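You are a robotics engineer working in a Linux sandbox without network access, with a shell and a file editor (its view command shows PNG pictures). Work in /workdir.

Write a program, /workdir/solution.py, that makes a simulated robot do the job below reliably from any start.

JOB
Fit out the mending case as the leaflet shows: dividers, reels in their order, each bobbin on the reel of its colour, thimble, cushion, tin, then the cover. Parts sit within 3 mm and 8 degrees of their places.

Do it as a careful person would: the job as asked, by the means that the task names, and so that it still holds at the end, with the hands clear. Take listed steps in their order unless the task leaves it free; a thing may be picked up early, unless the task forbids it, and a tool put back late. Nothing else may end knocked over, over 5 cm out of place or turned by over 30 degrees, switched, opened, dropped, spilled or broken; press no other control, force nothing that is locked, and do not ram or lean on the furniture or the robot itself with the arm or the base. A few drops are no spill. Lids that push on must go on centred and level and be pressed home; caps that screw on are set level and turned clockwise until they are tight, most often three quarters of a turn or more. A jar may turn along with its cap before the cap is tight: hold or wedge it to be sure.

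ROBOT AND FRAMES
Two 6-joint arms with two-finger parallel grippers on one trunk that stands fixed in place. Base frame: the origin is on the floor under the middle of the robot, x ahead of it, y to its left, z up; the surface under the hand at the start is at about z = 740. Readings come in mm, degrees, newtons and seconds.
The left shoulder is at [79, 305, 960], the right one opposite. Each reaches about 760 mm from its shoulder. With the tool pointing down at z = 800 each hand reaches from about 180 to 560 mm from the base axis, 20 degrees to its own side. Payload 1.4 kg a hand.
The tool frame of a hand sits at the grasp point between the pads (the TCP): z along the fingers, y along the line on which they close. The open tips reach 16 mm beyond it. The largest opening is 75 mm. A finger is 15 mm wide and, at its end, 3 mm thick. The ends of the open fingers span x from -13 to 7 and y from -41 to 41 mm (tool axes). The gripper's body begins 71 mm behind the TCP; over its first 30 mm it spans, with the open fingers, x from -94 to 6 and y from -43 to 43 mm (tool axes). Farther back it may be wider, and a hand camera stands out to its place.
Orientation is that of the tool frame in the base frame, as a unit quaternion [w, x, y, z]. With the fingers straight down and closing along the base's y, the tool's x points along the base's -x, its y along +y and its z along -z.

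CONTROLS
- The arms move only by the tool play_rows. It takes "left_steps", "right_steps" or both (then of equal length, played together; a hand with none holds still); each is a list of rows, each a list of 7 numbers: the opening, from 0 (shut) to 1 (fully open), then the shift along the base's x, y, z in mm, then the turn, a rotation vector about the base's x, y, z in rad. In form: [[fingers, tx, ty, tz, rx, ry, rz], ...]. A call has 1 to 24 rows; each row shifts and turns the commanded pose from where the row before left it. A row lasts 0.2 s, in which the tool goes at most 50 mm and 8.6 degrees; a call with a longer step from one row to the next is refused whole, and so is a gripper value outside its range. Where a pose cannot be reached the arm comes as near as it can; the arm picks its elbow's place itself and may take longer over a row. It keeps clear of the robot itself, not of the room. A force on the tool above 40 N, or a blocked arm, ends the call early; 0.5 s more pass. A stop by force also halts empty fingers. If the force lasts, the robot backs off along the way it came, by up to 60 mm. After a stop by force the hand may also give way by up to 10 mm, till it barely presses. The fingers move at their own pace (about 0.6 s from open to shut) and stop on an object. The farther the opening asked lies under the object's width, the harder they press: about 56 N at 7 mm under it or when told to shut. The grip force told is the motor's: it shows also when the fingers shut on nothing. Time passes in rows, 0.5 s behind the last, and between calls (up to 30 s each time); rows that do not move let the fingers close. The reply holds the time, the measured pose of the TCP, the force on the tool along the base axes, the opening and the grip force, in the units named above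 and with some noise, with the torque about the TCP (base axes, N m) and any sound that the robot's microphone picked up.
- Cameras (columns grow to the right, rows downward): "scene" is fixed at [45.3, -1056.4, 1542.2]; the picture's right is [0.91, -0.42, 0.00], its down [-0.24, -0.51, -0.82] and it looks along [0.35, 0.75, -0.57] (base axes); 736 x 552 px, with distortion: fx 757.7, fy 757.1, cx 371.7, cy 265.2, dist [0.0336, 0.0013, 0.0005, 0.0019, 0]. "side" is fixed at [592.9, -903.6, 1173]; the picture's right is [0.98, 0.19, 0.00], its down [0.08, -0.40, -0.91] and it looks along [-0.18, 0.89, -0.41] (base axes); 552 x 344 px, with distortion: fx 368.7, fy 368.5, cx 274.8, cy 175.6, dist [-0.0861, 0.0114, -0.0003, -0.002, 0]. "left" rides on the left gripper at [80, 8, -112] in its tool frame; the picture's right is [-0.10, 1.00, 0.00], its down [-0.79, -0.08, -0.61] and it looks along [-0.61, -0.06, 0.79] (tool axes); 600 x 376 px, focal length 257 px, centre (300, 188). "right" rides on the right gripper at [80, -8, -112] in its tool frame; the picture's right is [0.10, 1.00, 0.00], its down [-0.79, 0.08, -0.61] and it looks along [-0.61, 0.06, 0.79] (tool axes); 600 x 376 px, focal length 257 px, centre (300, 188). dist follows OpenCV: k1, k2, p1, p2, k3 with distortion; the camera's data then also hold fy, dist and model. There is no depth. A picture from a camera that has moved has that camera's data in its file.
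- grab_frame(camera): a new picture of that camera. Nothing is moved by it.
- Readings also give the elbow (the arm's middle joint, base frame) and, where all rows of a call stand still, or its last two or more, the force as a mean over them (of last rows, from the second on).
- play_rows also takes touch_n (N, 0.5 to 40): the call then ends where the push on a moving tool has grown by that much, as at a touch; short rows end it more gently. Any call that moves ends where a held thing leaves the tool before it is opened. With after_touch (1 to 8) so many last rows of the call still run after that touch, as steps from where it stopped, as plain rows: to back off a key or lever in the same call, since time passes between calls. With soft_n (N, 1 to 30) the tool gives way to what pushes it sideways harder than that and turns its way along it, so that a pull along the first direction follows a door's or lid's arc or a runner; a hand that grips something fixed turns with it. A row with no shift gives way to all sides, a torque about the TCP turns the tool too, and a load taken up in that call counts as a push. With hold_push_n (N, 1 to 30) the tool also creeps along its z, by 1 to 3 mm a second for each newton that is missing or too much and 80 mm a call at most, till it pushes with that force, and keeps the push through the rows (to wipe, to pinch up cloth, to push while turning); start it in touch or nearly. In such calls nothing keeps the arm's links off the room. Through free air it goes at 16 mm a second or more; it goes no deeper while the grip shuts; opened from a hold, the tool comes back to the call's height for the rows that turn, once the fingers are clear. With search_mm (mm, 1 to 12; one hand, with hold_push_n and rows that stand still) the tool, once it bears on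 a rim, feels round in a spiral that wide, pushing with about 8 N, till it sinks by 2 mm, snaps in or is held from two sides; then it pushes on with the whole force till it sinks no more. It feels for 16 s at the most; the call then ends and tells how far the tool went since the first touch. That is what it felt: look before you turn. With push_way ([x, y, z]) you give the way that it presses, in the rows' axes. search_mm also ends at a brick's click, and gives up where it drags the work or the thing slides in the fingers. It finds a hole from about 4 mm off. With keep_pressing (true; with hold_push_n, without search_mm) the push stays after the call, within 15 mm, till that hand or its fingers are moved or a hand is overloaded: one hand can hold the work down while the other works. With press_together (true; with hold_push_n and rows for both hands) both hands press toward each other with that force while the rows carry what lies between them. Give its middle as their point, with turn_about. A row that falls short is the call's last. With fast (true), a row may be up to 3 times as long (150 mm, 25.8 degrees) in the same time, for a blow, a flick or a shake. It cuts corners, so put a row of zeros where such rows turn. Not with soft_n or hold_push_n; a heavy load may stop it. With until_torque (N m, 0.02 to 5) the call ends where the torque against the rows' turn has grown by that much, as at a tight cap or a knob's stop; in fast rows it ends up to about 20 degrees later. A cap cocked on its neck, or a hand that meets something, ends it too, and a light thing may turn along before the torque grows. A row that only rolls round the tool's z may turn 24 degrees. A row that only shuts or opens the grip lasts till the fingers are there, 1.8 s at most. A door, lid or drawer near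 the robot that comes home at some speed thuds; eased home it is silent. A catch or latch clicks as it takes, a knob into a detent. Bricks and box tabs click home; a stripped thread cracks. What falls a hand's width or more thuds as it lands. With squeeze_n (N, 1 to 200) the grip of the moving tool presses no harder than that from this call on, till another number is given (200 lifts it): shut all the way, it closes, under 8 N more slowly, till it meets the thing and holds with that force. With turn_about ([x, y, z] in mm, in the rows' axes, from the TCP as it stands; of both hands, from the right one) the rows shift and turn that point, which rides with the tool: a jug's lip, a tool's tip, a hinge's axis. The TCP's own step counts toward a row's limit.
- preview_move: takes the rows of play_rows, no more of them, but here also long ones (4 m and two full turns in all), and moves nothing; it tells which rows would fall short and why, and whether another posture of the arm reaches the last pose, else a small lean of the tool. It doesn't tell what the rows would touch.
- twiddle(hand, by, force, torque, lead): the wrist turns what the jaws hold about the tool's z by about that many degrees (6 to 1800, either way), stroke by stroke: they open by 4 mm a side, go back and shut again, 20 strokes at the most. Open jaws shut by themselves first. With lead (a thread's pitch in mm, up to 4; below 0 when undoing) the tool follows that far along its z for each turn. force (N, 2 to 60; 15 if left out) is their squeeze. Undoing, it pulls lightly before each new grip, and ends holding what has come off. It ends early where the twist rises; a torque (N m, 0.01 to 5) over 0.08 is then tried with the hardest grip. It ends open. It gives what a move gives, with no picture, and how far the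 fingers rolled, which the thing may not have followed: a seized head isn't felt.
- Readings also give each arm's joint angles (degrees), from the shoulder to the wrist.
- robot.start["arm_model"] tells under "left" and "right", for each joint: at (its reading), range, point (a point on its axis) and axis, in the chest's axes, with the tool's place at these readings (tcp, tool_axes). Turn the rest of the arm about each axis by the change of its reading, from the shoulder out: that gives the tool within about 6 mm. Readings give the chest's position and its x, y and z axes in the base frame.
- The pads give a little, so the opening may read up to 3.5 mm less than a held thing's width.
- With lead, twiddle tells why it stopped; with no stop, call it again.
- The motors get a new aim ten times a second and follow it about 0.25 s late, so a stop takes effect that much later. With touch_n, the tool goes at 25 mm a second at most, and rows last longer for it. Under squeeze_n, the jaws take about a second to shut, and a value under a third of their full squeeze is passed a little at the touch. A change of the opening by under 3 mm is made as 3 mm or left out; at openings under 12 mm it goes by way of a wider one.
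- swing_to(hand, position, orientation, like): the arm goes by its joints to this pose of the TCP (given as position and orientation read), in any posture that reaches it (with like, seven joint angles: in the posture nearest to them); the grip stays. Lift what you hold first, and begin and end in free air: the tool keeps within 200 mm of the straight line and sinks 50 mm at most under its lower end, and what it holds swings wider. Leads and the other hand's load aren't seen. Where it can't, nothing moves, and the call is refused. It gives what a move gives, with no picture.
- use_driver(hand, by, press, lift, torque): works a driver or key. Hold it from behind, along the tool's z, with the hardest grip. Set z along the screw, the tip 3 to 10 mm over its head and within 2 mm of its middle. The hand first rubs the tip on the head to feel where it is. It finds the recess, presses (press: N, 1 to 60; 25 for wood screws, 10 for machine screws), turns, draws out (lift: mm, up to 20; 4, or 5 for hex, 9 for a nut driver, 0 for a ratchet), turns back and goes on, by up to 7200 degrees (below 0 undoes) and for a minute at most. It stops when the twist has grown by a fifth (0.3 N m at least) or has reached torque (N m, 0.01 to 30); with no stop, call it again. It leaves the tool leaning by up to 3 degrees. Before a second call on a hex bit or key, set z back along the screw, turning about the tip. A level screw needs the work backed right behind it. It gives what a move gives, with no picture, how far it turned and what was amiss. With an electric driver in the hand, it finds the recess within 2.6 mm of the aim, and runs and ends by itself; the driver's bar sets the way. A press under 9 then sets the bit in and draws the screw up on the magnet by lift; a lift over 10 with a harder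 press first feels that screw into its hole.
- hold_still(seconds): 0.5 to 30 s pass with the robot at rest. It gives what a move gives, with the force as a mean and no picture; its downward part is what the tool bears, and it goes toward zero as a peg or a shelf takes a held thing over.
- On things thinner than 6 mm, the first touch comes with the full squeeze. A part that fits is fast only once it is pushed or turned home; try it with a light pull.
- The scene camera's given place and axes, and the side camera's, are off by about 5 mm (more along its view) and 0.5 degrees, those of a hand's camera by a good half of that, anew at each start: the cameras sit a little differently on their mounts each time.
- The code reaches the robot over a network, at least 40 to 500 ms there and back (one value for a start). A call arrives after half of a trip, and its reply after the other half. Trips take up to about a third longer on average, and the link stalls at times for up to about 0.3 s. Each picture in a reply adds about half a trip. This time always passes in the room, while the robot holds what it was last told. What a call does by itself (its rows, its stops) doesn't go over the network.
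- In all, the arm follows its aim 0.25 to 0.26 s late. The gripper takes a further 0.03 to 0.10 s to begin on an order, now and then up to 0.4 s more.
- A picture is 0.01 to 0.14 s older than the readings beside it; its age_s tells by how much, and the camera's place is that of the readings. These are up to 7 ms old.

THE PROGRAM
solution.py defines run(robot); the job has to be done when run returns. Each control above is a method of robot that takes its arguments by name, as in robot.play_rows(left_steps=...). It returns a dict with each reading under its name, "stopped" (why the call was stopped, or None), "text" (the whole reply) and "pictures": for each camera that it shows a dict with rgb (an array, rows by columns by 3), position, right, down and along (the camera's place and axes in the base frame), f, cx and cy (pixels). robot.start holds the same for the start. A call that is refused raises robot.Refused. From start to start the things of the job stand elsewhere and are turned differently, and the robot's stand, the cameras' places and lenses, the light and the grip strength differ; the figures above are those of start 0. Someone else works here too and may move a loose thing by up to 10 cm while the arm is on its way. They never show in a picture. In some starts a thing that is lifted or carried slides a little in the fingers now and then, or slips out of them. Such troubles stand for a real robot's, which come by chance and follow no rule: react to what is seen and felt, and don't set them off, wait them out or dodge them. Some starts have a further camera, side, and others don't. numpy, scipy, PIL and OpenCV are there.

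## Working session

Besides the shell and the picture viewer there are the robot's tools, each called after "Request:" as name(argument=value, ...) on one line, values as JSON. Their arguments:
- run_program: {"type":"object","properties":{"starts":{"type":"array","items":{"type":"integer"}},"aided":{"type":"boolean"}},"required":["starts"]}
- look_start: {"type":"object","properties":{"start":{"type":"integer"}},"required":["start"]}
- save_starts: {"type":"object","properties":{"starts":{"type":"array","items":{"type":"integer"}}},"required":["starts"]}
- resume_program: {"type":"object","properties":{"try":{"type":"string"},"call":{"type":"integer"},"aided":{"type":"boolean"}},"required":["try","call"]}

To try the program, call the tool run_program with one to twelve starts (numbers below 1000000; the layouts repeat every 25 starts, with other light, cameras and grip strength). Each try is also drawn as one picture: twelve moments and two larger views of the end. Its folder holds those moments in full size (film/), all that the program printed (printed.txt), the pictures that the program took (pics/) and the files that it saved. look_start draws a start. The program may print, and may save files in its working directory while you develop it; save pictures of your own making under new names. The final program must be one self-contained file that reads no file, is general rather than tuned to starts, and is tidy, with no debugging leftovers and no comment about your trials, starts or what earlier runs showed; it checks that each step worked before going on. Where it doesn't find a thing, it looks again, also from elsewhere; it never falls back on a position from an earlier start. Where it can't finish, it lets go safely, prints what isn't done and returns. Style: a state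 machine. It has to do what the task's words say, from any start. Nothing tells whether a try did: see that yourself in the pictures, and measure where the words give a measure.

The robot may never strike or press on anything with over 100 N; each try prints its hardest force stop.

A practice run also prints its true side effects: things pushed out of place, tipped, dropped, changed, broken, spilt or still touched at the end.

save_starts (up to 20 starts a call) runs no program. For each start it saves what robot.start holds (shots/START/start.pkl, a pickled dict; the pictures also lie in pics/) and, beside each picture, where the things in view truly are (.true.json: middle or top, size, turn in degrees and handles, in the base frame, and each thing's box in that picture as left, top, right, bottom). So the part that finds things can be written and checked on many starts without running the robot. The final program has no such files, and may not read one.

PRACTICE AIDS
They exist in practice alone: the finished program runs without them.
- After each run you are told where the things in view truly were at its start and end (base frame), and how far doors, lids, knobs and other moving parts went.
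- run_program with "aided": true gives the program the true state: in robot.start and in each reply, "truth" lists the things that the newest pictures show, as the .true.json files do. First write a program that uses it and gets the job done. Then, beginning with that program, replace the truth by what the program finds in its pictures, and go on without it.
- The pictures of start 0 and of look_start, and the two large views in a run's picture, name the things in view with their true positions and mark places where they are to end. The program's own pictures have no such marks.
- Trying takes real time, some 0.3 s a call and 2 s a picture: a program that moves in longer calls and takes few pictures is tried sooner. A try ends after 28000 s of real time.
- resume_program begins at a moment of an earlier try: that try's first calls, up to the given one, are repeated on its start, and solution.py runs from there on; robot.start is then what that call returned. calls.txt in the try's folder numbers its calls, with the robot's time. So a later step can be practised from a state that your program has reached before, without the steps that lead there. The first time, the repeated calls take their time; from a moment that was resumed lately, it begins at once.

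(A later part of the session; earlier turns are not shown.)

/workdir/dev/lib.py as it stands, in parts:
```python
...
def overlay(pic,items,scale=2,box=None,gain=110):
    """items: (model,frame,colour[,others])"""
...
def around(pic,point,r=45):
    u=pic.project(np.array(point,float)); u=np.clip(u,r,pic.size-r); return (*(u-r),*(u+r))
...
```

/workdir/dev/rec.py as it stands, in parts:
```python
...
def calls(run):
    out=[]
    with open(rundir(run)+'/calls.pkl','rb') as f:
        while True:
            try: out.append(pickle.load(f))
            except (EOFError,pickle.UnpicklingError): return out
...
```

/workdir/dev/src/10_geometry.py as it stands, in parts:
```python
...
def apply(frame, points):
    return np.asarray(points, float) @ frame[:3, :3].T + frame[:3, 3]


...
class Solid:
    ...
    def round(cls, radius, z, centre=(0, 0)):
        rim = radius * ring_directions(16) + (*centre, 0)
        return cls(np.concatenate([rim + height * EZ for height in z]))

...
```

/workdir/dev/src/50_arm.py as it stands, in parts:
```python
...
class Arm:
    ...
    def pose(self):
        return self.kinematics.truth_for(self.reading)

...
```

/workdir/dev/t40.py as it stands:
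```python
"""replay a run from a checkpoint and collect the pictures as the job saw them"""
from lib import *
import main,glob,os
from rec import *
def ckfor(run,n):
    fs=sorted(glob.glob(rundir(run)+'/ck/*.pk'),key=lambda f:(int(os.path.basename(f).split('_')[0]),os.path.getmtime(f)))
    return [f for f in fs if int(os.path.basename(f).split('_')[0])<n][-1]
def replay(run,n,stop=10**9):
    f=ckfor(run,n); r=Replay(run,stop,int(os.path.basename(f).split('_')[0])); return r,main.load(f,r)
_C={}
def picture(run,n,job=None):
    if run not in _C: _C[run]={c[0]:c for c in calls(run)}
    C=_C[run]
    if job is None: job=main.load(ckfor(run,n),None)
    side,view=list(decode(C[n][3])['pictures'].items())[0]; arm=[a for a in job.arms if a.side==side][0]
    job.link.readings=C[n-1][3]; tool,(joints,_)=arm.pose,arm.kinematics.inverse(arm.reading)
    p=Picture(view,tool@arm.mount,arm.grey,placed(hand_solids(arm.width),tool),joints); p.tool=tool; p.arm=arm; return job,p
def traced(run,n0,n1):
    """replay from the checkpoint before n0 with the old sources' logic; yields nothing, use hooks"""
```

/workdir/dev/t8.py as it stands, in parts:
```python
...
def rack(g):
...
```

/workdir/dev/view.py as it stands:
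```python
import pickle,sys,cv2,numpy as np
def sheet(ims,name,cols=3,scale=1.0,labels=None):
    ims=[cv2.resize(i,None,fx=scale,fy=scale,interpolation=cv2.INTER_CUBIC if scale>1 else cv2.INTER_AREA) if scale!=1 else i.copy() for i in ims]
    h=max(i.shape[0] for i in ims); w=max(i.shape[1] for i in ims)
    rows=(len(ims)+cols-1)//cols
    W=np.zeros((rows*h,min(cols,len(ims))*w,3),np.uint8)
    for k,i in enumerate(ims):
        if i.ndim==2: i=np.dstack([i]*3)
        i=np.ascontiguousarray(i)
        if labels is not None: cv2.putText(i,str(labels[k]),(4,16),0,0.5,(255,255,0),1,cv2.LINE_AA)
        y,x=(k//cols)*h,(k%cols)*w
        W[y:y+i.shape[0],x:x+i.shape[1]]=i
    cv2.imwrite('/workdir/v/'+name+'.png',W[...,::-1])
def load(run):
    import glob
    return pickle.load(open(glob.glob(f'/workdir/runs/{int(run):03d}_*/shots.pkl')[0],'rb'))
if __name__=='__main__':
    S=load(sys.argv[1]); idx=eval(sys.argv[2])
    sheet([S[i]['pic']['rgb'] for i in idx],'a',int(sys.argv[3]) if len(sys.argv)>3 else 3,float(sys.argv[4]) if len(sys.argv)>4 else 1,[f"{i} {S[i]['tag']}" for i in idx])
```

Request:
run_program(starts=[45,46,47,48,49,54,35,36,37,38,40,42])

```text
start 45: the program ran to its end; ended at 870 s after 760 calls; force stops 0; side effects: none; picture: runs/034_start45/film.png
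truly, at the start (base frame, mm): mending case middle [526.0, -9.0, 771.0], turned -88.0 degrees; long divider middle [423.0, 289.0, 758.0], turned -71.0 degrees; short divider middle [309.0, 250.0, 758.0], turned -71.0 degrees; short divider middle [347.0, 263.0, 758.0], turned -71.0 degrees; short divider middle [385.0, 276.0, 758.0], turned -71.0 degrees; red cotton reel middle [350.0, -338.0, 759.0], turned -6.0 degrees; red bobbin middle [282.0, -230.0, 746.0], turned 37.0 degrees; blue cotton reel middle [371.0, -116.0, 759.0], turned 90.0 degrees; blue bobbin middle [447.0, -208.0, 746.0], turned 166.0 degrees; green cotton reel middle [586.0, -219.0, 759.0], turned 40.0 degrees; green bobbin middle [279.0, -27.0, 746.0], turned 141.0 degrees; black cotton reel middle [388.0, -24.0, 759.0], turned 69.0 degrees; black bobbin middle [318.0, -103.0, 746.0], turned -84.0 degrees; thimble middle [431.0, -427.0, 751.0], turned 60.0 degrees; pin cushion middle [509.0, -205.0, 760.0], turned 43.0 degrees; button tin middle [524.0, -341.0, 763.0], turned 47.0 degrees
truly, at the end (base frame, mm): mending case middle [431.0, -33.0, 771.0], turned -90.0 degrees; long divider middle [432.0, -33.0, 760.0], turned -90.0 degrees; short divider middle [432.0, -92.0, 760.0], turned 0.0 degrees; short divider middle [431.0, -32.0, 760.0], turned 0.0 degrees; short divider middle [431.0, 28.0, 760.0], turned 0.0 degrees; red cotton reel middle [463.0, 57.0, 767.0], turned 75.0 degrees; red bobbin middle [464.0, 57.0, 792.0], turned 81.0 degrees; blue cotton reel middle [463.0, -3.0, 767.0], turned 119.0 degrees; blue bobbin middle [465.0, -3.0, 792.0], turned -179.0 degrees; green cotton reel middle [465.0, -63.0, 767.0], turned 99.0 degrees; green bobbin middle [464.0, -62.0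, 792.0], turned 110.0 degrees; black cotton reel middle [465.0, -122.0, 767.0], turned 32.0 degrees; black bobbin middle [465.0, -122.0, 792.0], turned -69.0 degrees; thimble middle [398.0, 57.0, 772.0], turned 119.0 degrees; pin cushion middle [399.0, -3.0, 768.0], turned 56.0 degrees; button tin middle [399.0, -63.0, 771.0], turned 106.0 degrees
131 PICK: the black reel is not where it was
717 SET_DOWN: the cover is not where it was
760 the case is fitted out

start 46: the program ran to its end; ended at 884 s after 846 calls; force stops 0; side effects: none; picture: runs/034_start46/film.png
truly, at the start (base frame, mm): mending case middle [500.0, 74.0, 771.0], turned -78.0 degrees; long divider middle [525.0, 379.0, 758.0], turned -81.0 degrees; short divider middle [406.0, 361.0, 758.0], turned -81.0 degrees; short divider middle [446.0, 367.0, 758.0], turned -81.0 degrees; short divider middle [485.0, 373.0, 758.0], turned -81.0 degrees; red cotton reel middle [493.0, -196.0, 759.0], turned 90.0 degrees; red bobbin middle [364.0, -311.0, 746.0], turned -64.0 degrees; blue cotton reel middle [573.0, -121.0, 759.0], turned 110.0 degrees; blue bobbin middle [432.0, -332.0, 746.0], turned -109.0 degrees; green cotton reel middle [319.0, -175.0, 759.0], turned -14.0 degrees; green bobbin middle [345.0, 126.0, 746.0], turned -177.0 degrees; black cotton reel middle [390.0, -221.0, 759.0], turned 116.0 degrees; black bobbin middle [613.0, -267.0, 746.0], turned -38.0 degrees; thimble middle [446.0, -246.0, 751.0], turned 42.0 degrees; pin cushion middle [685.0, -7.0, 760.0], turned 76.0 degrees; button tin middle [678.0, -88.0, 763.0], turned 116.0 degrees
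truly, at the end (base frame, mm): mending case middle [410.0, -11.0, 771.0], turned -78.0 degrees; long divider middle [410.0, -11.0, 760.0], turned 102.0 degrees; short divider middle [422.0, -70.0, 760.0], turned -168.0 degrees; short divider middle [410.0, -11.0, 760.0], turned -168.0 degrees; short divider middle [398.0, 48.0, 760.0], turned -168.0 degrees; red cotton reel middle [424.0, 83.0, 767.0], turned 147.0 degrees; red bobbin middle [425.0, 84.0, 792.0], turned -22.0 degrees; blue cotton reel middle [437.0, 25.0, 767.0], turned 165.0 degrees; blue bobbin middle [437.0, 25.0, 792.0], turned -68.0 degrees; green cotton reel middle [448.0, -34.0, 767.0], turned 27.0 degrees; green bobbin middle [448.0, -34.0, 792.0], turned 165.0 degrees; black cotton reel middle [460.0, -92.0, 767.0], turned 165.0 degrees; black bobbin middle [461.0, -92.0, 792.0], turned -12.0 degrees; thimble middle [360.0, 70.0, 772.0], turned 79.0 degrees; pin cushion middle [372.0, 11.0, 768.0], turned 57.0 degrees; button tin middle [383.0, -46.0, 771.0], turned 158.0 degrees
645 PICK: the cushion is not where it was
678 SET_DOWN: the cushion is not where it was
723 PICK: the tin is not where it was
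846 the case is fitted out

start 47: the program ran to its end; ended at 747 s after 706 calls; force stops 0; side effects: none; picture: runs/034_start47/film.png
truly, at the start (base frame, mm): mending case middle [525.0, 58.0, 771.0], turned -66.0 degrees; long divider middle [419.0, 372.0, 758.0], turned -80.0 degrees; short divider middle [301.0, 351.0, 758.0], turned -80.0 degrees; short divider middle [340.0, 358.0, 758.0], turned -80.0 degrees; short divider middle [380.0, 365.0, 758.0], turned -80.0 degrees; red cotton reel middle [355.0, -335.0, 759.0], turned 78.0 degrees; red bobbin middle [309.0, -270.0, 746.0], turned -34.0 degrees; blue cotton reel middle [605.0, -146.0, 759.0], turned -129.0 degrees; blue bobbin middle [318.0, -219.0, 746.0], turned 155.0 degrees; green cotton reel middle [567.0, -304.0, 759.0], turned -51.0 degrees; green bobbin middle [453.0, -208.0, 746.0], turned -157.0 degrees; black cotton reel middle [377.0, -201.0, 759.0], turned -80.0 degrees; black bobbin middle [551.0, -119.0, 746.0], turned -85.0 degrees; thimble middle [611.0, -209.0, 751.0], turned 52.0 degrees; pin cushion middle [353.0, 154.0, 760.0], turned -119.0 degrees; button tin middle [466.0, -154.0, 763.0], turned 26.0 degrees
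truly, at the end (base frame, mm): mending case middle [395.0, 21.0, 771.0], turned -65.0 degrees; long divider middle [395.0, 21.0, 760.0], turned 115.0 degrees; short divider middle [420.0, -33.0, 760.0], turned -155.0 degrees; short divider middle [394.0, 21.0, 760.0], turned -155.0 degrees; short divider middle [370.0, 75.0, 760.0], turned -155.0 degrees; red cotton reel middle [387.0, 117.0, 767.0], turned 163.0 degrees; red bobbin middle [387.0, 116.0, 792.0], turned -24.0 degrees; blue cotton reel middle [412.0, 63.0, 767.0], turned -59.0 degrees; blue bobbin middle [412.0, 62.0, 792.0], turned 166.0 degrees; green cotton reel middle [438.0, 8.0, 767.0], turned 34.0 degrees; green bobbin middle [437.0, 8.0, 792.0], turned 168.0 degrees; black cotton reel middle [462.0, -47.0, 767.0], turned -9.0 degrees; black bobbin middle [463.0, -46.0, 792.0], turned -60.0 degrees; thimble middle [328.0, 89.0, 772.0], turned 92.0 degrees; pin cushion middle [353.0, 34.0, 768.0], turned -124.0 degrees; button tin middle [378.0, -20.0, 771.0], turned 96.0 degrees
706 the case is fitted out

start 48: the program ran to its end; ended at 726 s after 622 calls; force stops 0; side effects: none; picture: runs/034_start48/film.png
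truly, at the start (base frame, mm): mending case middle [501.0, 99.0, 771.0], turned -4.0 degrees; long divider middle [473.0, 396.0, 758.0], turned -93.0 degrees; short divider middle [353.0, 402.0, 758.0], turned -93.0 degrees; short divider middle [393.0, 400.0, 758.0], turned -93.0 degrees; short divider middle [433.0, 398.0, 758.0], turned -93.0 degrees; red cotton reel middle [451.0, -462.0, 759.0], turned 104.0 degrees; red bobbin middle [326.0, -181.0, 746.0], turned -54.0 degrees; blue cotton reel middle [684.0, -126.0, 759.0], turned 14.0 degrees; blue bobbin middle [384.0, -183.0, 746.0], turned -68.0 degrees; green cotton reel middle [486.0, -268.0, 759.0], turned -121.0 degrees; green bobbin middle [711.0, 42.0, 746.0], turned 141.0 degrees; black cotton reel middle [488.0, -63.0, 759.0], turned -95.0 degrees; black bobbin middle [600.0, -212.0, 746.0], turned -160.0 degrees; thimble middle [561.0, -250.0, 751.0], turned -94.0 degrees; pin cushion middle [545.0, -125.0, 760.0], turned -57.0 degrees; button tin middle [318.0, -307.0, 763.0], turned 158.0 degrees
truly, at the end (base frame, mm): mending case middle [446.0, 67.0, 771.0], turned -3.0 degrees; long divider middle [446.0, 67.0, 760.0], turned 177.0 degrees; short divider middle [506.0, 63.0, 760.0], turned 87.0 degrees; short divider middle [446.0, 66.0, 760.0], turned 87.0 degrees; short divider middle [386.0, 69.0, 760.0], turned 87.0 degrees; red cotton reel middle [358.0, 104.0, 767.0], turned 160.0 degrees; red bobbin middle [358.0, 105.0, 792.0], turned -29.0 degrees; blue cotton reel middle [418.0, 102.0, 767.0], turned 9.0 degrees; blue bobbin middle [418.0, 101.0, 792.0], turned -43.0 degrees; green cotton reel middle [478.0, 98.0, 767.0], turned -80.0 degrees; green bobbin middle [711.0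, 42.0, 746.0], turned 141.0 degrees; black cotton reel middle [538.0, 96.0, 767.0], turned -85.0 degrees; black bobbin middle [600.0, -212.0, 746.0], turned -160.0 degrees; thimble middle [561.0, -250.0, 751.0], turned -94.0 degrees; pin cushion middle [545.0, -125.0, 760.0], turned -57.0 degrees; button tin middle [318.0, -307.0, 763.0], turned 158.0 degrees
372 PICK: the blue reel is not where it was
573 PLAN: no way was found to move the green bobbin
580 PLAN: no way was found to move the green bobbin
586 PLAN: no way was found to move the green bobbin
592 PLAN: no way was found to move the green bobbin
598 PLAN: no way was found to move the green bobbin
604 PLAN: no way was found to move the green bobbin
610 PLAN: no way was found to move the green bobbin
616 PLAN: no way was found to move the green bobbin
622 PLAN: no way was found to move the green bobbin

start 49: the program ran to its end; ended at 837 s after 710 calls; force stops 0; side effects: none; picture: runs/034_start49/film.png
truly, at the start (base frame, mm): mending case middle [453.0, 32.0, 771.0], turned -84.0 degrees; long divider middle [413.0, 357.0, 758.0], turned -76.0 degrees; short divider middle [297.0, 329.0, 758.0], turned -76.0 degrees; short divider middle [336.0, 338.0, 758.0], turned -76.0 degrees; short divider middle [375.0, 348.0, 758.0], turned -76.0 degrees; red cotton reel middle [298.0, -37.0, 759.0], turned -16.0 degrees; red bobbin middle [288.0, -347.0, 746.0], turned -172.0 degrees; blue cotton reel middle [468.0, -378.0, 759.0], turned -1.0 degrees; blue bobbin middle [583.0, -292.0, 746.0], turned 10.0 degrees; green cotton reel middle [386.0, -249.0, 759.0], turned 42.0 degrees; green bobbin middle [320.0, -82.0, 746.0], turned -88.0 degrees; black cotton reel middle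 [258.0, 35.0, 759.0], turned 13.0 degrees; black bobbin middle [597.0, 83.0, 746.0], turned 81.0 degrees; thimble middle [345.0, -313.0, 751.0], turned -142.0 degrees; pin cushion middle [594.0, -109.0, 760.0], turned 165.0 degrees; button tin middle [472.0, -217.0, 763.0], turned 98.0 degrees
truly, at the end (base frame, mm): mending case middle [407.0, 34.0, 771.0], turned -56.0 degrees; long divider middle [408.0, 34.0, 760.0], turned -56.0 degrees; short divider middle [441.0, -16.0, 760.0], turned -146.0 degrees; short divider middle [408.0, 34.0, 760.0], turned 34.0 degrees; short divider middle [373.0, 84.0, 760.0], turned 35.0 degrees; red cotton reel middle [383.0, 127.0, 767.0], turned -11.0 degrees; red bobbin middle [384.0, 128.0, 792.0], turned -62.0 degrees; blue cotton reel middle [418.0, 77.0, 767.0], turned 110.0 degrees; blue bobbin middle [418.0, 77.0, 792.0], turned 61.0 degrees; green cotton reel middle [451.0, 28.0, 767.0], turned 122.0 degrees; green bobbin middle [451.0, 28.0, 792.0], turned -68.0 degrees; black cotton reel middle [485.0, -22.0, 767.0], turned 34.0 degrees; black bobbin middle [486.0, -22.0, 792.0], turned 53.0 degrees; thimble middle [329.0, 91.0, 772.0], turned -92.0 degrees; pin cushion middle [364.0, 40.0, 768.0], turned -85.0 degrees; button tin middle [397.0, -10.0, 771.0], turned 177.0 degrees
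151 SEAT: the long divider does not go in
710 the case is fitted out

start 54: the program ran to its end; ended at 1404 s after 955 calls; force stops 0; side effects: none; picture: runs/034_start54/film.png
truly, at the start (base frame, mm): mending case middle [665.0, 64.0, 771.0], turned -33.0 degrees; long divider middle [551.0, 340.0, 758.0], turned -98.0 degrees; short divider middle [432.0, 358.0, 758.0], turned -98.0 degrees; short divider middle [472.0, 352.0, 758.0], turned -98.0 degrees; short divider middle [511.0, 346.0, 758.0], turned -98.0 degrees; red cotton reel middle [631.0, -191.0, 759.0], turned -146.0 degrees; red bobbin middle [534.0, -256.0, 746.0], turned -163.0 degrees; blue cotton reel middle [592.0, -301.0, 759.0], turned 93.0 degrees; blue bobbin middle [428.0, -140.0, 746.0], turned 64.0 degrees; green cotton reel middle [453.0, -288.0, 759.0], turned -54.0 degrees; green bobbin middle [699.0, -290.0, 746.0], turned -166.0 degrees; black cotton reel middle [470.0, -38.0, 759.0], turned -165.0 degrees; black bobbin middle [450.0, 102.0, 746.0], turned 116.0 degrees; thimble middle [620.0, -136.0, 751.0], turned -146.0 degrees; pin cushion middle [730.0, -137.0, 760.0], turned -78.0 degrees; button tin middle [507.0, -140.0, 763.0], turned 4.0 degrees
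truly, at the end (base frame, mm): mending case middle [495.0, 33.0, 771.0], turned -77.0 degrees; long divider middle [495.0, 33.0, 760.0], turned 103.0 degrees; short divider middle [509.0, -25.0, 760.0], turned -167.0 degrees; short divider middle [495.0, 34.0, 760.0], turned -167.0 degrees; short divider middle [481.0, 92.0, 760.0], turned -167.0 degrees; red cotton reel middle [506.0, 129.0, 767.0], turned -147.0 degrees; red bobbin middle [506.0, 128.0, 792.0], turned -90.0 degrees; blue cotton reel middle [521.0, 70.0, 767.0], turned 152.0 degrees; blue bobbin middle [520.0, 70.0, 792.0], turned 108.0 degrees; green cotton reel middle [534.0, 11.0, 767.0], turned 19.0 degrees; green bobbin middle [534.0, 11.0, 792.0], turned -134.0 degrees; black cotton reel middle [548.0, -47.0, 767.0], turned -123.0 degrees; black bobbin middle [548.0, -47.0, 792.0], turned 116.0 degrees; thimble middle [443.0, 114.0, 772.0], turned -117.0 degrees; pin cushion middle [456.0, 55.0, 768.0], turned -20.0 degrees; button tin middle [470.0, -3.0, 771.0], turned 63.0 degrees
301 PICK: the fingers missed the short divider 3
355 PICK: the red reel is not where it was
528 PICK: the red bobbin is not where it was
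542 PICK: the red bobbin is not where it was
759 PICK: the cushion is not where it was
852 PICK: the cover is not where it was
865 PICK: the left hand does not reach that far
955 the case is fitted out

start 35: the program ran to its end; ended at 881 s after 846 calls; force stops 0; side effects: none; picture: runs/034_start35/film.png
truly, at the start (base frame, mm): mending case middle [606.0, 48.0, 771.0], turned 102.0 degrees; long divider middle [516.0, 424.0, 758.0], turned -86.0 degrees; short divider middle [396.0, 415.0, 758.0], turned -86.0 degrees; short divider middle [436.0, 418.0, 758.0], turned -86.0 degrees; short divider middle [476.0, 421.0, 758.0], turned -86.0 degrees; red cotton reel middle [716.0, -219.0, 759.0], turned -140.0 degrees; red bobbin middle [645.0, -388.0, 746.0], turned -166.0 degrees; blue cotton reel middle [604.0, -230.0, 759.0], turned -7.0 degrees; blue bobbin middle [564.0, -165.0, 746.0], turned 130.0 degrees; green cotton reel middle [525.0, -333.0, 759.0], turned -1.0 degrees; green bobbin middle [582.0, -302.0, 746.0], turned -163.0 degrees; black cotton reel middle [486.0, -133.0, 759.0], turned 48.0 degrees; black bobbin middle [375.0, -387.0, 746.0], turned -59.0 degrees; thimble middle [559.0, -233.0, 751.0], turned -56.0 degrees; pin cushion middle [459.0, 79.0, 760.0], turned 143.0 degrees; button tin middle [394.0, -209.0, 763.0], turned -145.0 degrees
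truly, at the end (base frame, mm): mending case middle [449.0, 47.0, 771.0], turned 103.0 degrees; long divider middle [449.0, 47.0, 760.0], turned 103.0 degrees; short divider middle [436.0, 105.0, 760.0], turned -167.0 degrees; short divider middle [449.0, 46.0, 760.0], turned -167.0 degrees; short divider middle [462.0, -12.0, 760.0], turned -167.0 degrees; red cotton reel middle [437.0, -48.0, 767.0], turned -63.0 degrees; red bobbin middle [437.0, -48.0, 792.0], turned -124.0 degrees; blue cotton reel middle [424.0, 11.0, 767.0], turned 64.0 degrees; blue bobbin middle [424.0, 11.0, 792.0], turned 158.0 degrees; green cotton reel middle [411.0, 69.0, 767.0], turned 64.0 degrees; green bobbin middle [411.0, 68.0, 792.0], turned -119.0 degrees; black cotton reel middle [397.0, 127.0, 767.0], turned 106.0 degrees; black bobbin middle [398.0, 127.0, 792.0], turned 13.0 degrees; thimble middle [501.0, -34.0, 772.0], turned -28.0 degrees; pin cushion middle [488.0, 24.0, 768.0], turned 125.0 degrees; button tin middle [475.0, 83.0, 771.0], turned -88.0 degrees
200 PICK: the fingers missed the short divider 1
212 PICK: the fingers missed the short divider 1
224 PICK: the fingers missed the short divider 1
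235 PICK: the fingers missed the short divider 1
246 PICK: the fingers missed the short divider 1
258 PICK: the fingers missed the short divider 1
846 the case is fitted out

start 36: the program ran to its end; ended at 938 s after 799 calls; force stops 0; side effects: none; picture: runs/034_start36/film.png
truly, at the start (base frame, mm): mending case middle [621.0, -10.0, 771.0], turned 97.0 degrees; long divider middle [504.0, 316.0, 758.0], turned -95.0 degrees; short divider middle [385.0, 326.0, 758.0], turned -95.0 degrees; short divider middle [425.0, 323.0, 758.0], turned -95.0 degrees; short divider middle [464.0, 319.0, 758.0], turned -95.0 degrees; red cotton reel middle [502.0, -272.0, 759.0], turned 61.0 degrees; red bobbin middle [373.0, -33.0, 746.0], turned -85.0 degrees; blue cotton reel middle [492.0, -146.0, 759.0], turned -157.0 degrees; blue bobbin middle [572.0, -466.0, 746.0], turned -70.0 degrees; green cotton reel middle [536.0, -326.0, 759.0], turned 100.0 degrees; green bobbin middle [423.0, -334.0, 746.0], turned -31.0 degrees; black cotton reel middle [523.0, -217.0, 759.0], turned 59.0 degrees; black bobbin middle [492.0, -424.0, 746.0], turned 101.0 degrees; thimble middle [495.0, -8.0, 751.0], turned -28.0 degrees; pin cushion middle [389.0, -215.0, 760.0], turned -62.0 degrees; button tin middle [632.0, -211.0, 763.0], turned -105.0 degrees
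truly, at the end (base frame, mm): mending case middle [431.0, 1.0, 771.0], turned 98.0 degrees; long divider middle [431.0, 1.0, 760.0], turned 98.0 degrees; short divider middle [424.0, 60.0, 760.0], turned -172.0 degrees; short divider middle [432.0, 1.0, 760.0], turned -172.0 degrees; short divider middle [440.0, -59.0, 760.0], turned -172.0 degrees; red cotton reel middle [411.0, -93.0, 767.0], turned 128.0 degrees; red bobbin middle [411.0, -93.0, 792.0], turned -93.0 degrees; blue cotton reel middle [402.0, -33.0, 767.0], turned -103.0 degrees; blue bobbin middle [402.0, -33.0, 792.0], turned -16.0 degrees; green cotton reel middle [394.0, 26.0, 767.0], turned 168.0 degrees; green bobbin middle [395.0, 26.0, 792.0], turned 7.0 degrees; black cotton reel middle [386.0, 85.0, 767.0], turned 113.0 degrees; black bobbin middle [387.0, 86.0, 792.0], turned 170.0 degrees; thimble middle [477.0, -84.0, 772.0], turned -35.0 degrees; pin cushion middle [468.0, -23.0, 768.0], turned -9.0 degrees; button tin middle [460.0, 35.0, 771.0], turned -51.0 degrees
799 the case is fitted out

start 37: the program ran to its end; ended at 1036 s after 963 calls; force stops 0; side effects: none; picture: runs/034_start37/film.png
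truly, at the start (base frame, mm): mending case middle [588.0, 84.0, 771.0], turned -81.0 degrees; long divider middle [516.0, 445.0, 758.0], turned -93.0 degrees; short divider middle [396.0, 452.0, 758.0], turned -93.0 degrees; short divider middle [436.0, 449.0, 758.0], turned -93.0 degrees; short divider middle [476.0, 447.0, 758.0], turned -93.0 degrees; red cotton reel middle [387.0, -260.0, 759.0], turned 162.0 degrees; red bobbin middle [565.0, -164.0, 746.0], turned 155.0 degrees; blue cotton reel middle [745.0, 190.0, 759.0], turned -96.0 degrees; blue bobbin middle [453.0, -11.0, 746.0], turned 153.0 degrees; green cotton reel middle [462.0, -283.0, 759.0], turned 102.0 degrees; green bobbin middle [495.0, -182.0, 746.0], turned -101.0 degrees; black cotton reel middle [613.0, -100.0, 759.0], turned 26.0 degrees; black bobbin middle [376.0, 14.0, 746.0], turned 41.0 degrees; thimble middle [426.0, -66.0, 751.0], turned -174.0 degrees; pin cushion middle [464.0, -359.0, 760.0], turned 37.0 degrees; button tin middle [499.0, -96.0, 763.0], turned -9.0 degrees
truly, at the end (base frame, mm): mending case middle [454.0, 45.0, 771.0], turned -82.0 degrees; long divider middle [454.0, 45.0, 760.0], turned 98.0 degrees; short divider middle [462.0, -14.0, 760.0], turned -172.0 degrees; short divider middle [455.0, 45.0, 760.0], turned -172.0 degrees; short divider middle [446.0, 105.0, 760.0], turned -172.0 degrees; red cotton reel middle [474.0, 139.0, 767.0], turned 171.0 degrees; red bobbin middle [474.0, 139.0, 792.0], turned -152.0 degrees; blue cotton reel middle [483.0, 80.0, 767.0], turned -134.0 degrees; blue bobbin middle [483.0, 80.0, 792.0], turned 162.0 degrees; green cotton reel middle [491.0, 21.0, 767.0], turned 168.0 degrees; green bobbin middle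 [491.0, 20.0, 792.0], turned -80.0 degrees; black cotton reel middle [499.0, -39.0, 767.0], turned 79.0 degrees; black bobbin middle [499.0, -39.0, 792.0], turned 32.0 degrees; thimble middle [410.0, 131.0, 772.0], turned -121.0 degrees; pin cushion middle [418.0, 71.0, 768.0], turned 119.0 degrees; button tin middle [426.0, 11.0, 771.0], turned 28.0 degrees
266 PULL_CASE: the case is not where it was
597 PICK: the black reel is not where it was
919 SET_DOWN: the cover is not where it was
963 the case is fitted out

start 38: the program ran to its end; ended at 927 s after 885 calls; force stops 0; side effects: none; picture: runs/034_start38/film.png
truly, at the start (base frame, mm): mending case middle [489.0, 109.0, 771.0], turned -5.0 degrees; long divider middle [480.0, 472.0, 758.0], turned -86.0 degrees; short divider middle [360.0, 464.0, 758.0], turned -86.0 degrees; short divider middle [400.0, 467.0, 758.0], turned -86.0 degrees; short divider middle [440.0, 469.0, 758.0], turned -86.0 degrees; red cotton reel middle [555.0, -157.0, 759.0], turned 158.0 degrees; red bobbin middle [439.0, -58.0, 746.0], turned -107.0 degrees; blue cotton reel middle [650.0, -31.0, 759.0], turned 90.0 degrees; blue bobbin middle [532.0, -228.0, 746.0], turned -125.0 degrees; green cotton reel middle [722.0, -231.0, 759.0], turned -137.0 degrees; green bobbin middle [552.0, -39.0, 746.0], turned -83.0 degrees; black cotton reel middle [311.0, 79.0, 759.0], turned -82.0 degrees; black bobbin middle [426.0, -5.0, 746.0], turned 91.0 degrees; thimble middle [443.0, 299.0, 751.0], turned -35.0 degrees; pin cushion middle [571.0, -356.0, 760.0], turned 40.0 degrees; button tin middle [334.0, -269.0, 763.0], turned 76.0 degrees
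truly, at the end (base frame, mm): mending case middle [430.0, 55.0, 771.0], turned 10.0 degrees; long divider middle [430.0, 55.0, 760.0], turned -169.0 degrees; short divider middle [489.0, 66.0, 760.0], turned 101.0 degrees; short divider middle [430.0, 55.0, 760.0], turned 100.0 degrees; short divider middle [371.0, 44.0, 760.0], turned 100.0 degrees; red cotton reel middle [335.0, 71.0, 767.0], turned -175.0 degrees; red bobbin middle [336.0, 72.0, 792.0], turned -94.0 degrees; blue cotton reel middle [394.0, 83.0, 767.0], turned 101.0 degrees; blue bobbin middle [395.0, 82.0, 792.0], turned -83.0 degrees; green cotton reel middle [453.0, 94.0, 767.0], turned -96.0 degrees; green bobbin middle [453.0, 94.0, 792.0], turned -72.0 degrees; black cotton reel middle [513.0, 104.0, 767.0], turned -56.0 degrees; black bobbin middle [513.0, 104.0, 792.0], turned 117.0 degrees; thimble middle [348.0, 7.0, 772.0], turned -84.0 degrees; pin cushion middle [406.0, 18.0, 768.0], turned 81.0 degrees; button tin middle [465.0, 28.0, 771.0], turned 118.0 degrees
755 SEAT: the cushion does not go in
885 the case is fitted out

start 40: the program ran to its end; ended at 856 s after 686 calls; force stops 0; side effects: none; picture: runs/034_start40/film.png
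truly, at the start (base frame, mm): mending case middle [516.0, 144.0, 771.0], turned 23.0 degrees; long divider middle [537.0, 418.0, 758.0], turned -101.0 degrees; short divider middle [420.0, 442.0, 758.0], turned -101.0 degrees; short divider middle [459.0, 434.0, 758.0], turned -101.0 degrees; short divider middle [498.0, 426.0, 758.0], turned -101.0 degrees; red cotton reel middle [505.0, -90.0, 759.0], turned 162.0 degrees; red bobbin middle [577.0, -56.0, 746.0], turned -178.0 degrees; blue cotton reel middle [661.0, -47.0, 759.0], turned 119.0 degrees; blue bobbin middle [596.0, -167.0, 746.0], turned -159.0 degrees; green cotton reel middle [539.0, -411.0, 759.0], turned 102.0 degrees; green bobbin middle [526.0, -247.0, 746.0], turned 2.0 degrees; black cotton reel middle [475.0, -254.0, 759.0], turned 108.0 degrees; black bobbin middle [761.0, -250.0, 746.0], turned -35.0 degrees; thimble middle [466.0, -18.0, 751.0], turned -163.0 degrees; pin cushion middle [403.0, -245.0, 760.0], turned -4.0 degrees; button tin middle [375.0, -351.0, 763.0], turned 110.0 degrees
truly, at the end (base frame, mm): mending case middle [452.0, 0.0, 771.0], turned 80.0 degrees; long divider middle [452.0, 0.0, 760.0], turned 80.0 degrees; short divider middle [463.0, 59.0, 760.0], turned 170.0 degrees; short divider middle [453.0, -1.0, 760.0], turned 170.0 degrees; short divider middle [443.0, -59.0, 760.0], turned 170.0 degrees; red cotton reel middle [404.0, -84.0, 767.0], turned 180.0 degrees; red bobbin middle [405.0, -83.0, 792.0], turned -174.0 degrees; blue cotton reel middle [415.0, -24.0, 767.0], turned 153.0 degrees; blue bobbin middle [415.0, -24.0, 792.0], turned -139.0 degrees; green cotton reel middle [425.0, 35.0, 767.0], turned 167.0 degrees; green bobbin middle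 [425.0, 35.0, 792.0], turned 51.0 degrees; black cotton reel middle [435.0, 94.0, 767.0], turned 158.0 degrees; black bobbin middle [798.0, -249.0, 746.0], turned -46.0 degrees; thimble middle [451.0, -187.0, 751.0], turned -178.0 degrees; pin cushion middle [403.0, -245.0, 760.0], turned -4.0 degrees; button tin middle [375.0, -351.0, 763.0], turned 110.0 degrees
306 PICK: the fingers missed the short divider 3
570 PICK: the green bobbin is not where it was
617 PICK: the black bobbin is not where it was
633 PICK: the fingers missed the black bobbin
639 PICK: the black bobbin is not where it was
650 PICK: the black bobbin is not where it was
667 PICK: the fingers missed the black bobbin
673 PICK: the black bobbin is not where it was
680 PLAN: no way was found to move the black bobbin
686 PLAN: no way was found to move the black bobbin

start 42: the program ran to its end; ended at 1276 s after 845 calls; force stops 0; side effects: none; picture: runs/034_start42/film.png
truly, at the start (base frame, mm): mending case middle [692.0, -33.0, 771.0], turned 82.0 degrees; long divider middle [596.0, 308.0, 758.0], turned -122.0 degrees; short divider middle [494.0, 372.0, 758.0], turned -122.0 degrees; short divider middle [528.0, 350.0, 758.0], turned -122.0 degrees; short divider middle [562.0, 329.0, 758.0], turned -122.0 degrees; red cotton reel middle [549.0, -159.0, 759.0], turned 61.0 degrees; red bobbin middle [488.0, -133.0, 746.0], turned -124.0 degrees; blue cotton reel middle [525.0, -491.0, 759.0], turned -52.0 degrees; blue bobbin middle [669.0, -225.0, 746.0], turned -110.0 degrees; green cotton reel middle [428.0, -192.0, 759.0], turned -108.0 degrees; green bobbin middle [544.0, 34.0, 746.0], turned 78.0 degrees; black cotton reel middle [496.0, -215.0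, 759.0], turned -19.0 degrees; black bobbin middle [506.0, -372.0, 746.0], turned -22.0 degrees; thimble middle [590.0, -331.0, 751.0], turned 110.0 degrees; pin cushion middle [674.0, -394.0, 760.0], turned -159.0 degrees; button tin middle [473.0, -78.0, 763.0], turned -155.0 degrees
truly, at the end (base frame, mm): mending case middle [490.0, -5.0, 771.0], turned 83.0 degrees; long divider middle [490.0, -5.0, 760.0], turned 83.0 degrees; short divider middle [497.0, 54.0, 760.0], turned 173.0 degrees; short divider middle [490.0, -5.0, 760.0], turned 173.0 degrees; short divider middle [483.0, -65.0, 760.0], turned 173.0 degrees; red cotton reel middle [447.0, -91.0, 767.0], turned 73.0 degrees; red bobbin middle [447.0, -92.0, 792.0], turned -69.0 degrees; blue cotton reel middle [454.0, -31.0, 767.0], turned 31.0 degrees; blue bobbin middle [454.0, -32.0, 792.0], turned -73.0 degrees; green cotton reel middle [461.0, 28.0, 767.0], turned -71.0 degrees; green bobbin middle [461.0, 29.0, 792.0], turned 70.0 degrees; black cotton reel middle [467.0, 88.0, 767.0], turned 18.0 degrees; black bobbin middle [468.0, 88.0, 792.0], turned 28.0 degrees; thimble middle [512.0, -99.0, 772.0], turned 133.0 degrees; pin cushion middle [519.0, -40.0, 768.0], turned -93.0 degrees; button tin middle [526.0, 21.0, 771.0], turned -135.0 degrees
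314 PICK: the fingers missed the short divider 2
395 PICK: the red reel is not where it was
692 PICK: the cushion is not where it was
845 the case is fitted out
```

```bash
cd /workdir
cat dev/lg.sh; dev/lg.sh 34 35 186 272 "STATE PLAN|RECOVER|fit case" | cut -c1-150 | head -50; python - <<'E'
import sys; sys.path.insert(0,'/workdir/dev')
from rec import *
for run,ns in (('034_start35',(200,212,224,235,246,258,269,270)),('034_start54',(301,)),('034_start40',(306,)),('034_start42',(314,)),('026_start26',(235,))):
    C={c[0]:c for c in calls(run)}
    for n in ns:
        r=C[n][3]; print(run,n,C[n][1],r.get('left_width'),r.get('left_grasp_force'),r.get('left_ft_force'),r.get('stopped'))
E
```

```text
#!/bin/bash
# lg.sh run start from to [grep -v pattern]
awk -v a=$3 -v b=$4 '$1>=a && $1<=b' /workdir/runs/0$1_start$2/log.txt | grep -v -E "${5:-zzz}" | sed -E 's/ +/ /g; s/\[ /[/g; s/-0\. /0 /g; s/ 0\. / 0 /g; s/ cpu=.*//' | cut -c1-118
190 fit long divider 3 0.93 174 [0. 0 0. 0.2 -0.1 0.1]
190 PRINT in place: long divider
190 STATE PICK short divider 1 left tilt 25 cost 61 from [478. 418.] yaw 94 to [-60. 0.] yaw -90 seat True t=212
194 fit short divider 1 3 0.86 77 [0 0 0.1 -0.5 0.7 -0.2]
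197 fit short divider 1 3 0.91 76 [0. 0 -0.1 0 -0.4 -0.3]
200 PRINT PICK: the fingers missed the short divider 1
202 STATE PICK short divider 1 left tilt 25 cost 63 from [477. 417.] yaw 94 to [-60. 0.] yaw -90 seat True t=226
206 fit short divider 1 3 0.90 79 [0 0 0 -0.3 0.5 0.5]
209 fit short divider 1 3 0.88 71 [0. 0 0 0.1 -0.4 -0.4]
212 PRINT PICK: the fingers missed the short divider 1
214 STATE PICK short divider 1 left tilt 25 cost 63 from [477. 417.] yaw 94 to [-60. 0.] yaw -90 seat True t=238
218 fit short divider 1 3 0.86 76 [0. 0 0.5 0.2 -0.9 0.3]
221 fit short divider 1 3 0.98 79 [0. 0 0.1 1.4 0.1 -0.1]
224 PRINT PICK: the fingers missed the short divider 1
226 STATE PICK short divider 1 left tilt 25 cost 62 from [478. 419.] yaw 94 to [-60. 0.] yaw -90 seat True t=250
230 fit short divider 1 3 0.87 77 [0 0 -0.2 -2. -0.1 0.3]
233 fit short divider 1 3 0.97 79 [0. 0 0 0.1 -0.5 -0.3]
235 PRINT PICK: the fingers missed the short divider 1
237 STATE PICK short divider 1 left tilt 25 cost 62 from [479. 417.] yaw 94 to [-60. 0.] yaw -90 seat True t=260
241 fit short divider 1 3 0.84 74 [0 0 0.2 0.4 0.5 0.4]
244 fit short divider 1 3 1.00 82 [0. 0 0 0.7 -0.2 -0.3]
246 PRINT PICK: the fingers missed the short divider 1
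248 STATE PICK short divider 1 left tilt 25 cost 62 from [478. 418.] yaw 94 to [-60. 0.] yaw -90 seat True t=271
252 fit short divider 1 3 0.89 78 [0 0 0 -1.4 -0.1 0 ]
255 fit short divider 1 3 0.97 79 [0. 0 -0.2 0.6 0 -0.2]
258 PRINT PICK: the fingers missed the short divider 1
260 STATE PICK short divider 1 left tilt 25 cost 62 from [479. 417.] yaw 94 to [-60. 0.] yaw -90 seat True t=283
264 fit short divider 1 3 0.86 76 [0 0 0.2 0.4 -0.1 0.5]
267 fit short divider 1 3 0.94 77 [0. 0 0 -0.4 0.1 -0.1]
269 hold short divider 1 [0 0 0.1 0.1 -0.1 0.4] F [-0.5 0.4 1.3] w 3.2
034_start35 200 play_rows 10.2 49.8 [2.1, 0.3, -0.8] None
034_start35 212 play_rows 10.2 49.5 [0.2, 1.3, 0.2] None
034_start35 224 play_rows 10.2 50.3 [0.9, -0.7, 0.2] None
034_start35 235 play_rows 10.2 50.3 [0.9, 0.0, 0.7] None
034_start35 246 play_rows 10.2 50.0 [-1.0, -0.2, 1.2] None
034_start35 258 play_rows 10.2 49.6 [1.1, 0.2, 0.7] None
034_start35 269 play_rows 3.2 50.3 [-0.5, 0.4, 1.3] None
034_start35 270 play_rows 3.2 50.1 [-0.9, 0.5, -1.5] None
034_start54 301 play_rows 10.1 58.1 [1.8, 0.0, 0.2] None
034_start40 306 play_rows 10.4 50.8 [-1.8, -0.3, -0.3] None
034_start42 314 play_rows 10.3 58.2 [1.8, -0.2, 0.9] None
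026_start26 235 play_rows 10.1 58.2 [0.8, 0.1, 0.3] None
```

```bash
cd /workdir/dev; cat > t75.py <<'E'
from lib import *
import t40,os
os.path.exists('/workdir/v/a.png') and os.remove('/workdir/v/a.png')
ims=[]
for run,n in (('034_start35',194),('034_start35',197),('034_start35',79),('034_start35',82)):
    try: job,p=t40.picture(run,n)
    except Exception as e: print(e); continue
    if n<100: job,_=t40.picture(run,194); _,p=t40.picture(run,n,job)
    d=job.bench.parts[1]; P=np.array([(x,y,z) for x in range(-60,61,10) for y,z in ((0,24),)])
    R=job.bench.rack.pose; G=np.array([(x,y,6) for x in range(-100,101,10) for y in (-20,-60)])
    ims.append(overlay(p,[(P,d.pose,(255,0,0)),(G,R,(0,255,0))],2.5,around(p,d.pose[:3,3],120),130))
    print(apply(inv(R),p.eye).round())
sheet(ims,'a',2,1)
E
python t75.py; grep -n grab ../runs/034_start35/calls.txt | sed -n 14,26p | cut -c1-60
```

```text
[159. -51. 171.]
[160. -49. 129.]
[580. -84. 208.]
[711. -86. 219.]
42:42 43.7 s grab_frame
45:45 46.1 s grab_frame
48:48 49.3 s grab_frame
51:51 52.0 s grab_frame
54:54 54.9 s grab_frame
57:57 57.7 s grab_frame
60:60 60.3 s grab_frame
63:63 63.1 s grab_frame
66:66 65.9 s grab_frame
69:69 68.7 s grab_frame
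72:72 71.5 s grab_frame
75:75 74.4 s grab_frame
79:79 80.3 s grab_frame
```

```bash
cd /workdir/dev; sed -i "s/('034_start35',79),('034_start35',82)/('034_start35',63),('034_start35',66)/" t75.py; python t75.py && ls -la ../v/a.png
```

```text
[159. -51. 171.]
[160. -49. 129.]
[ 115. -140.  264.]
[ 268. -143.  265.]
-rw-r--r-- 1 agent agent 1486078 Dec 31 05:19 ../v/a.png
```

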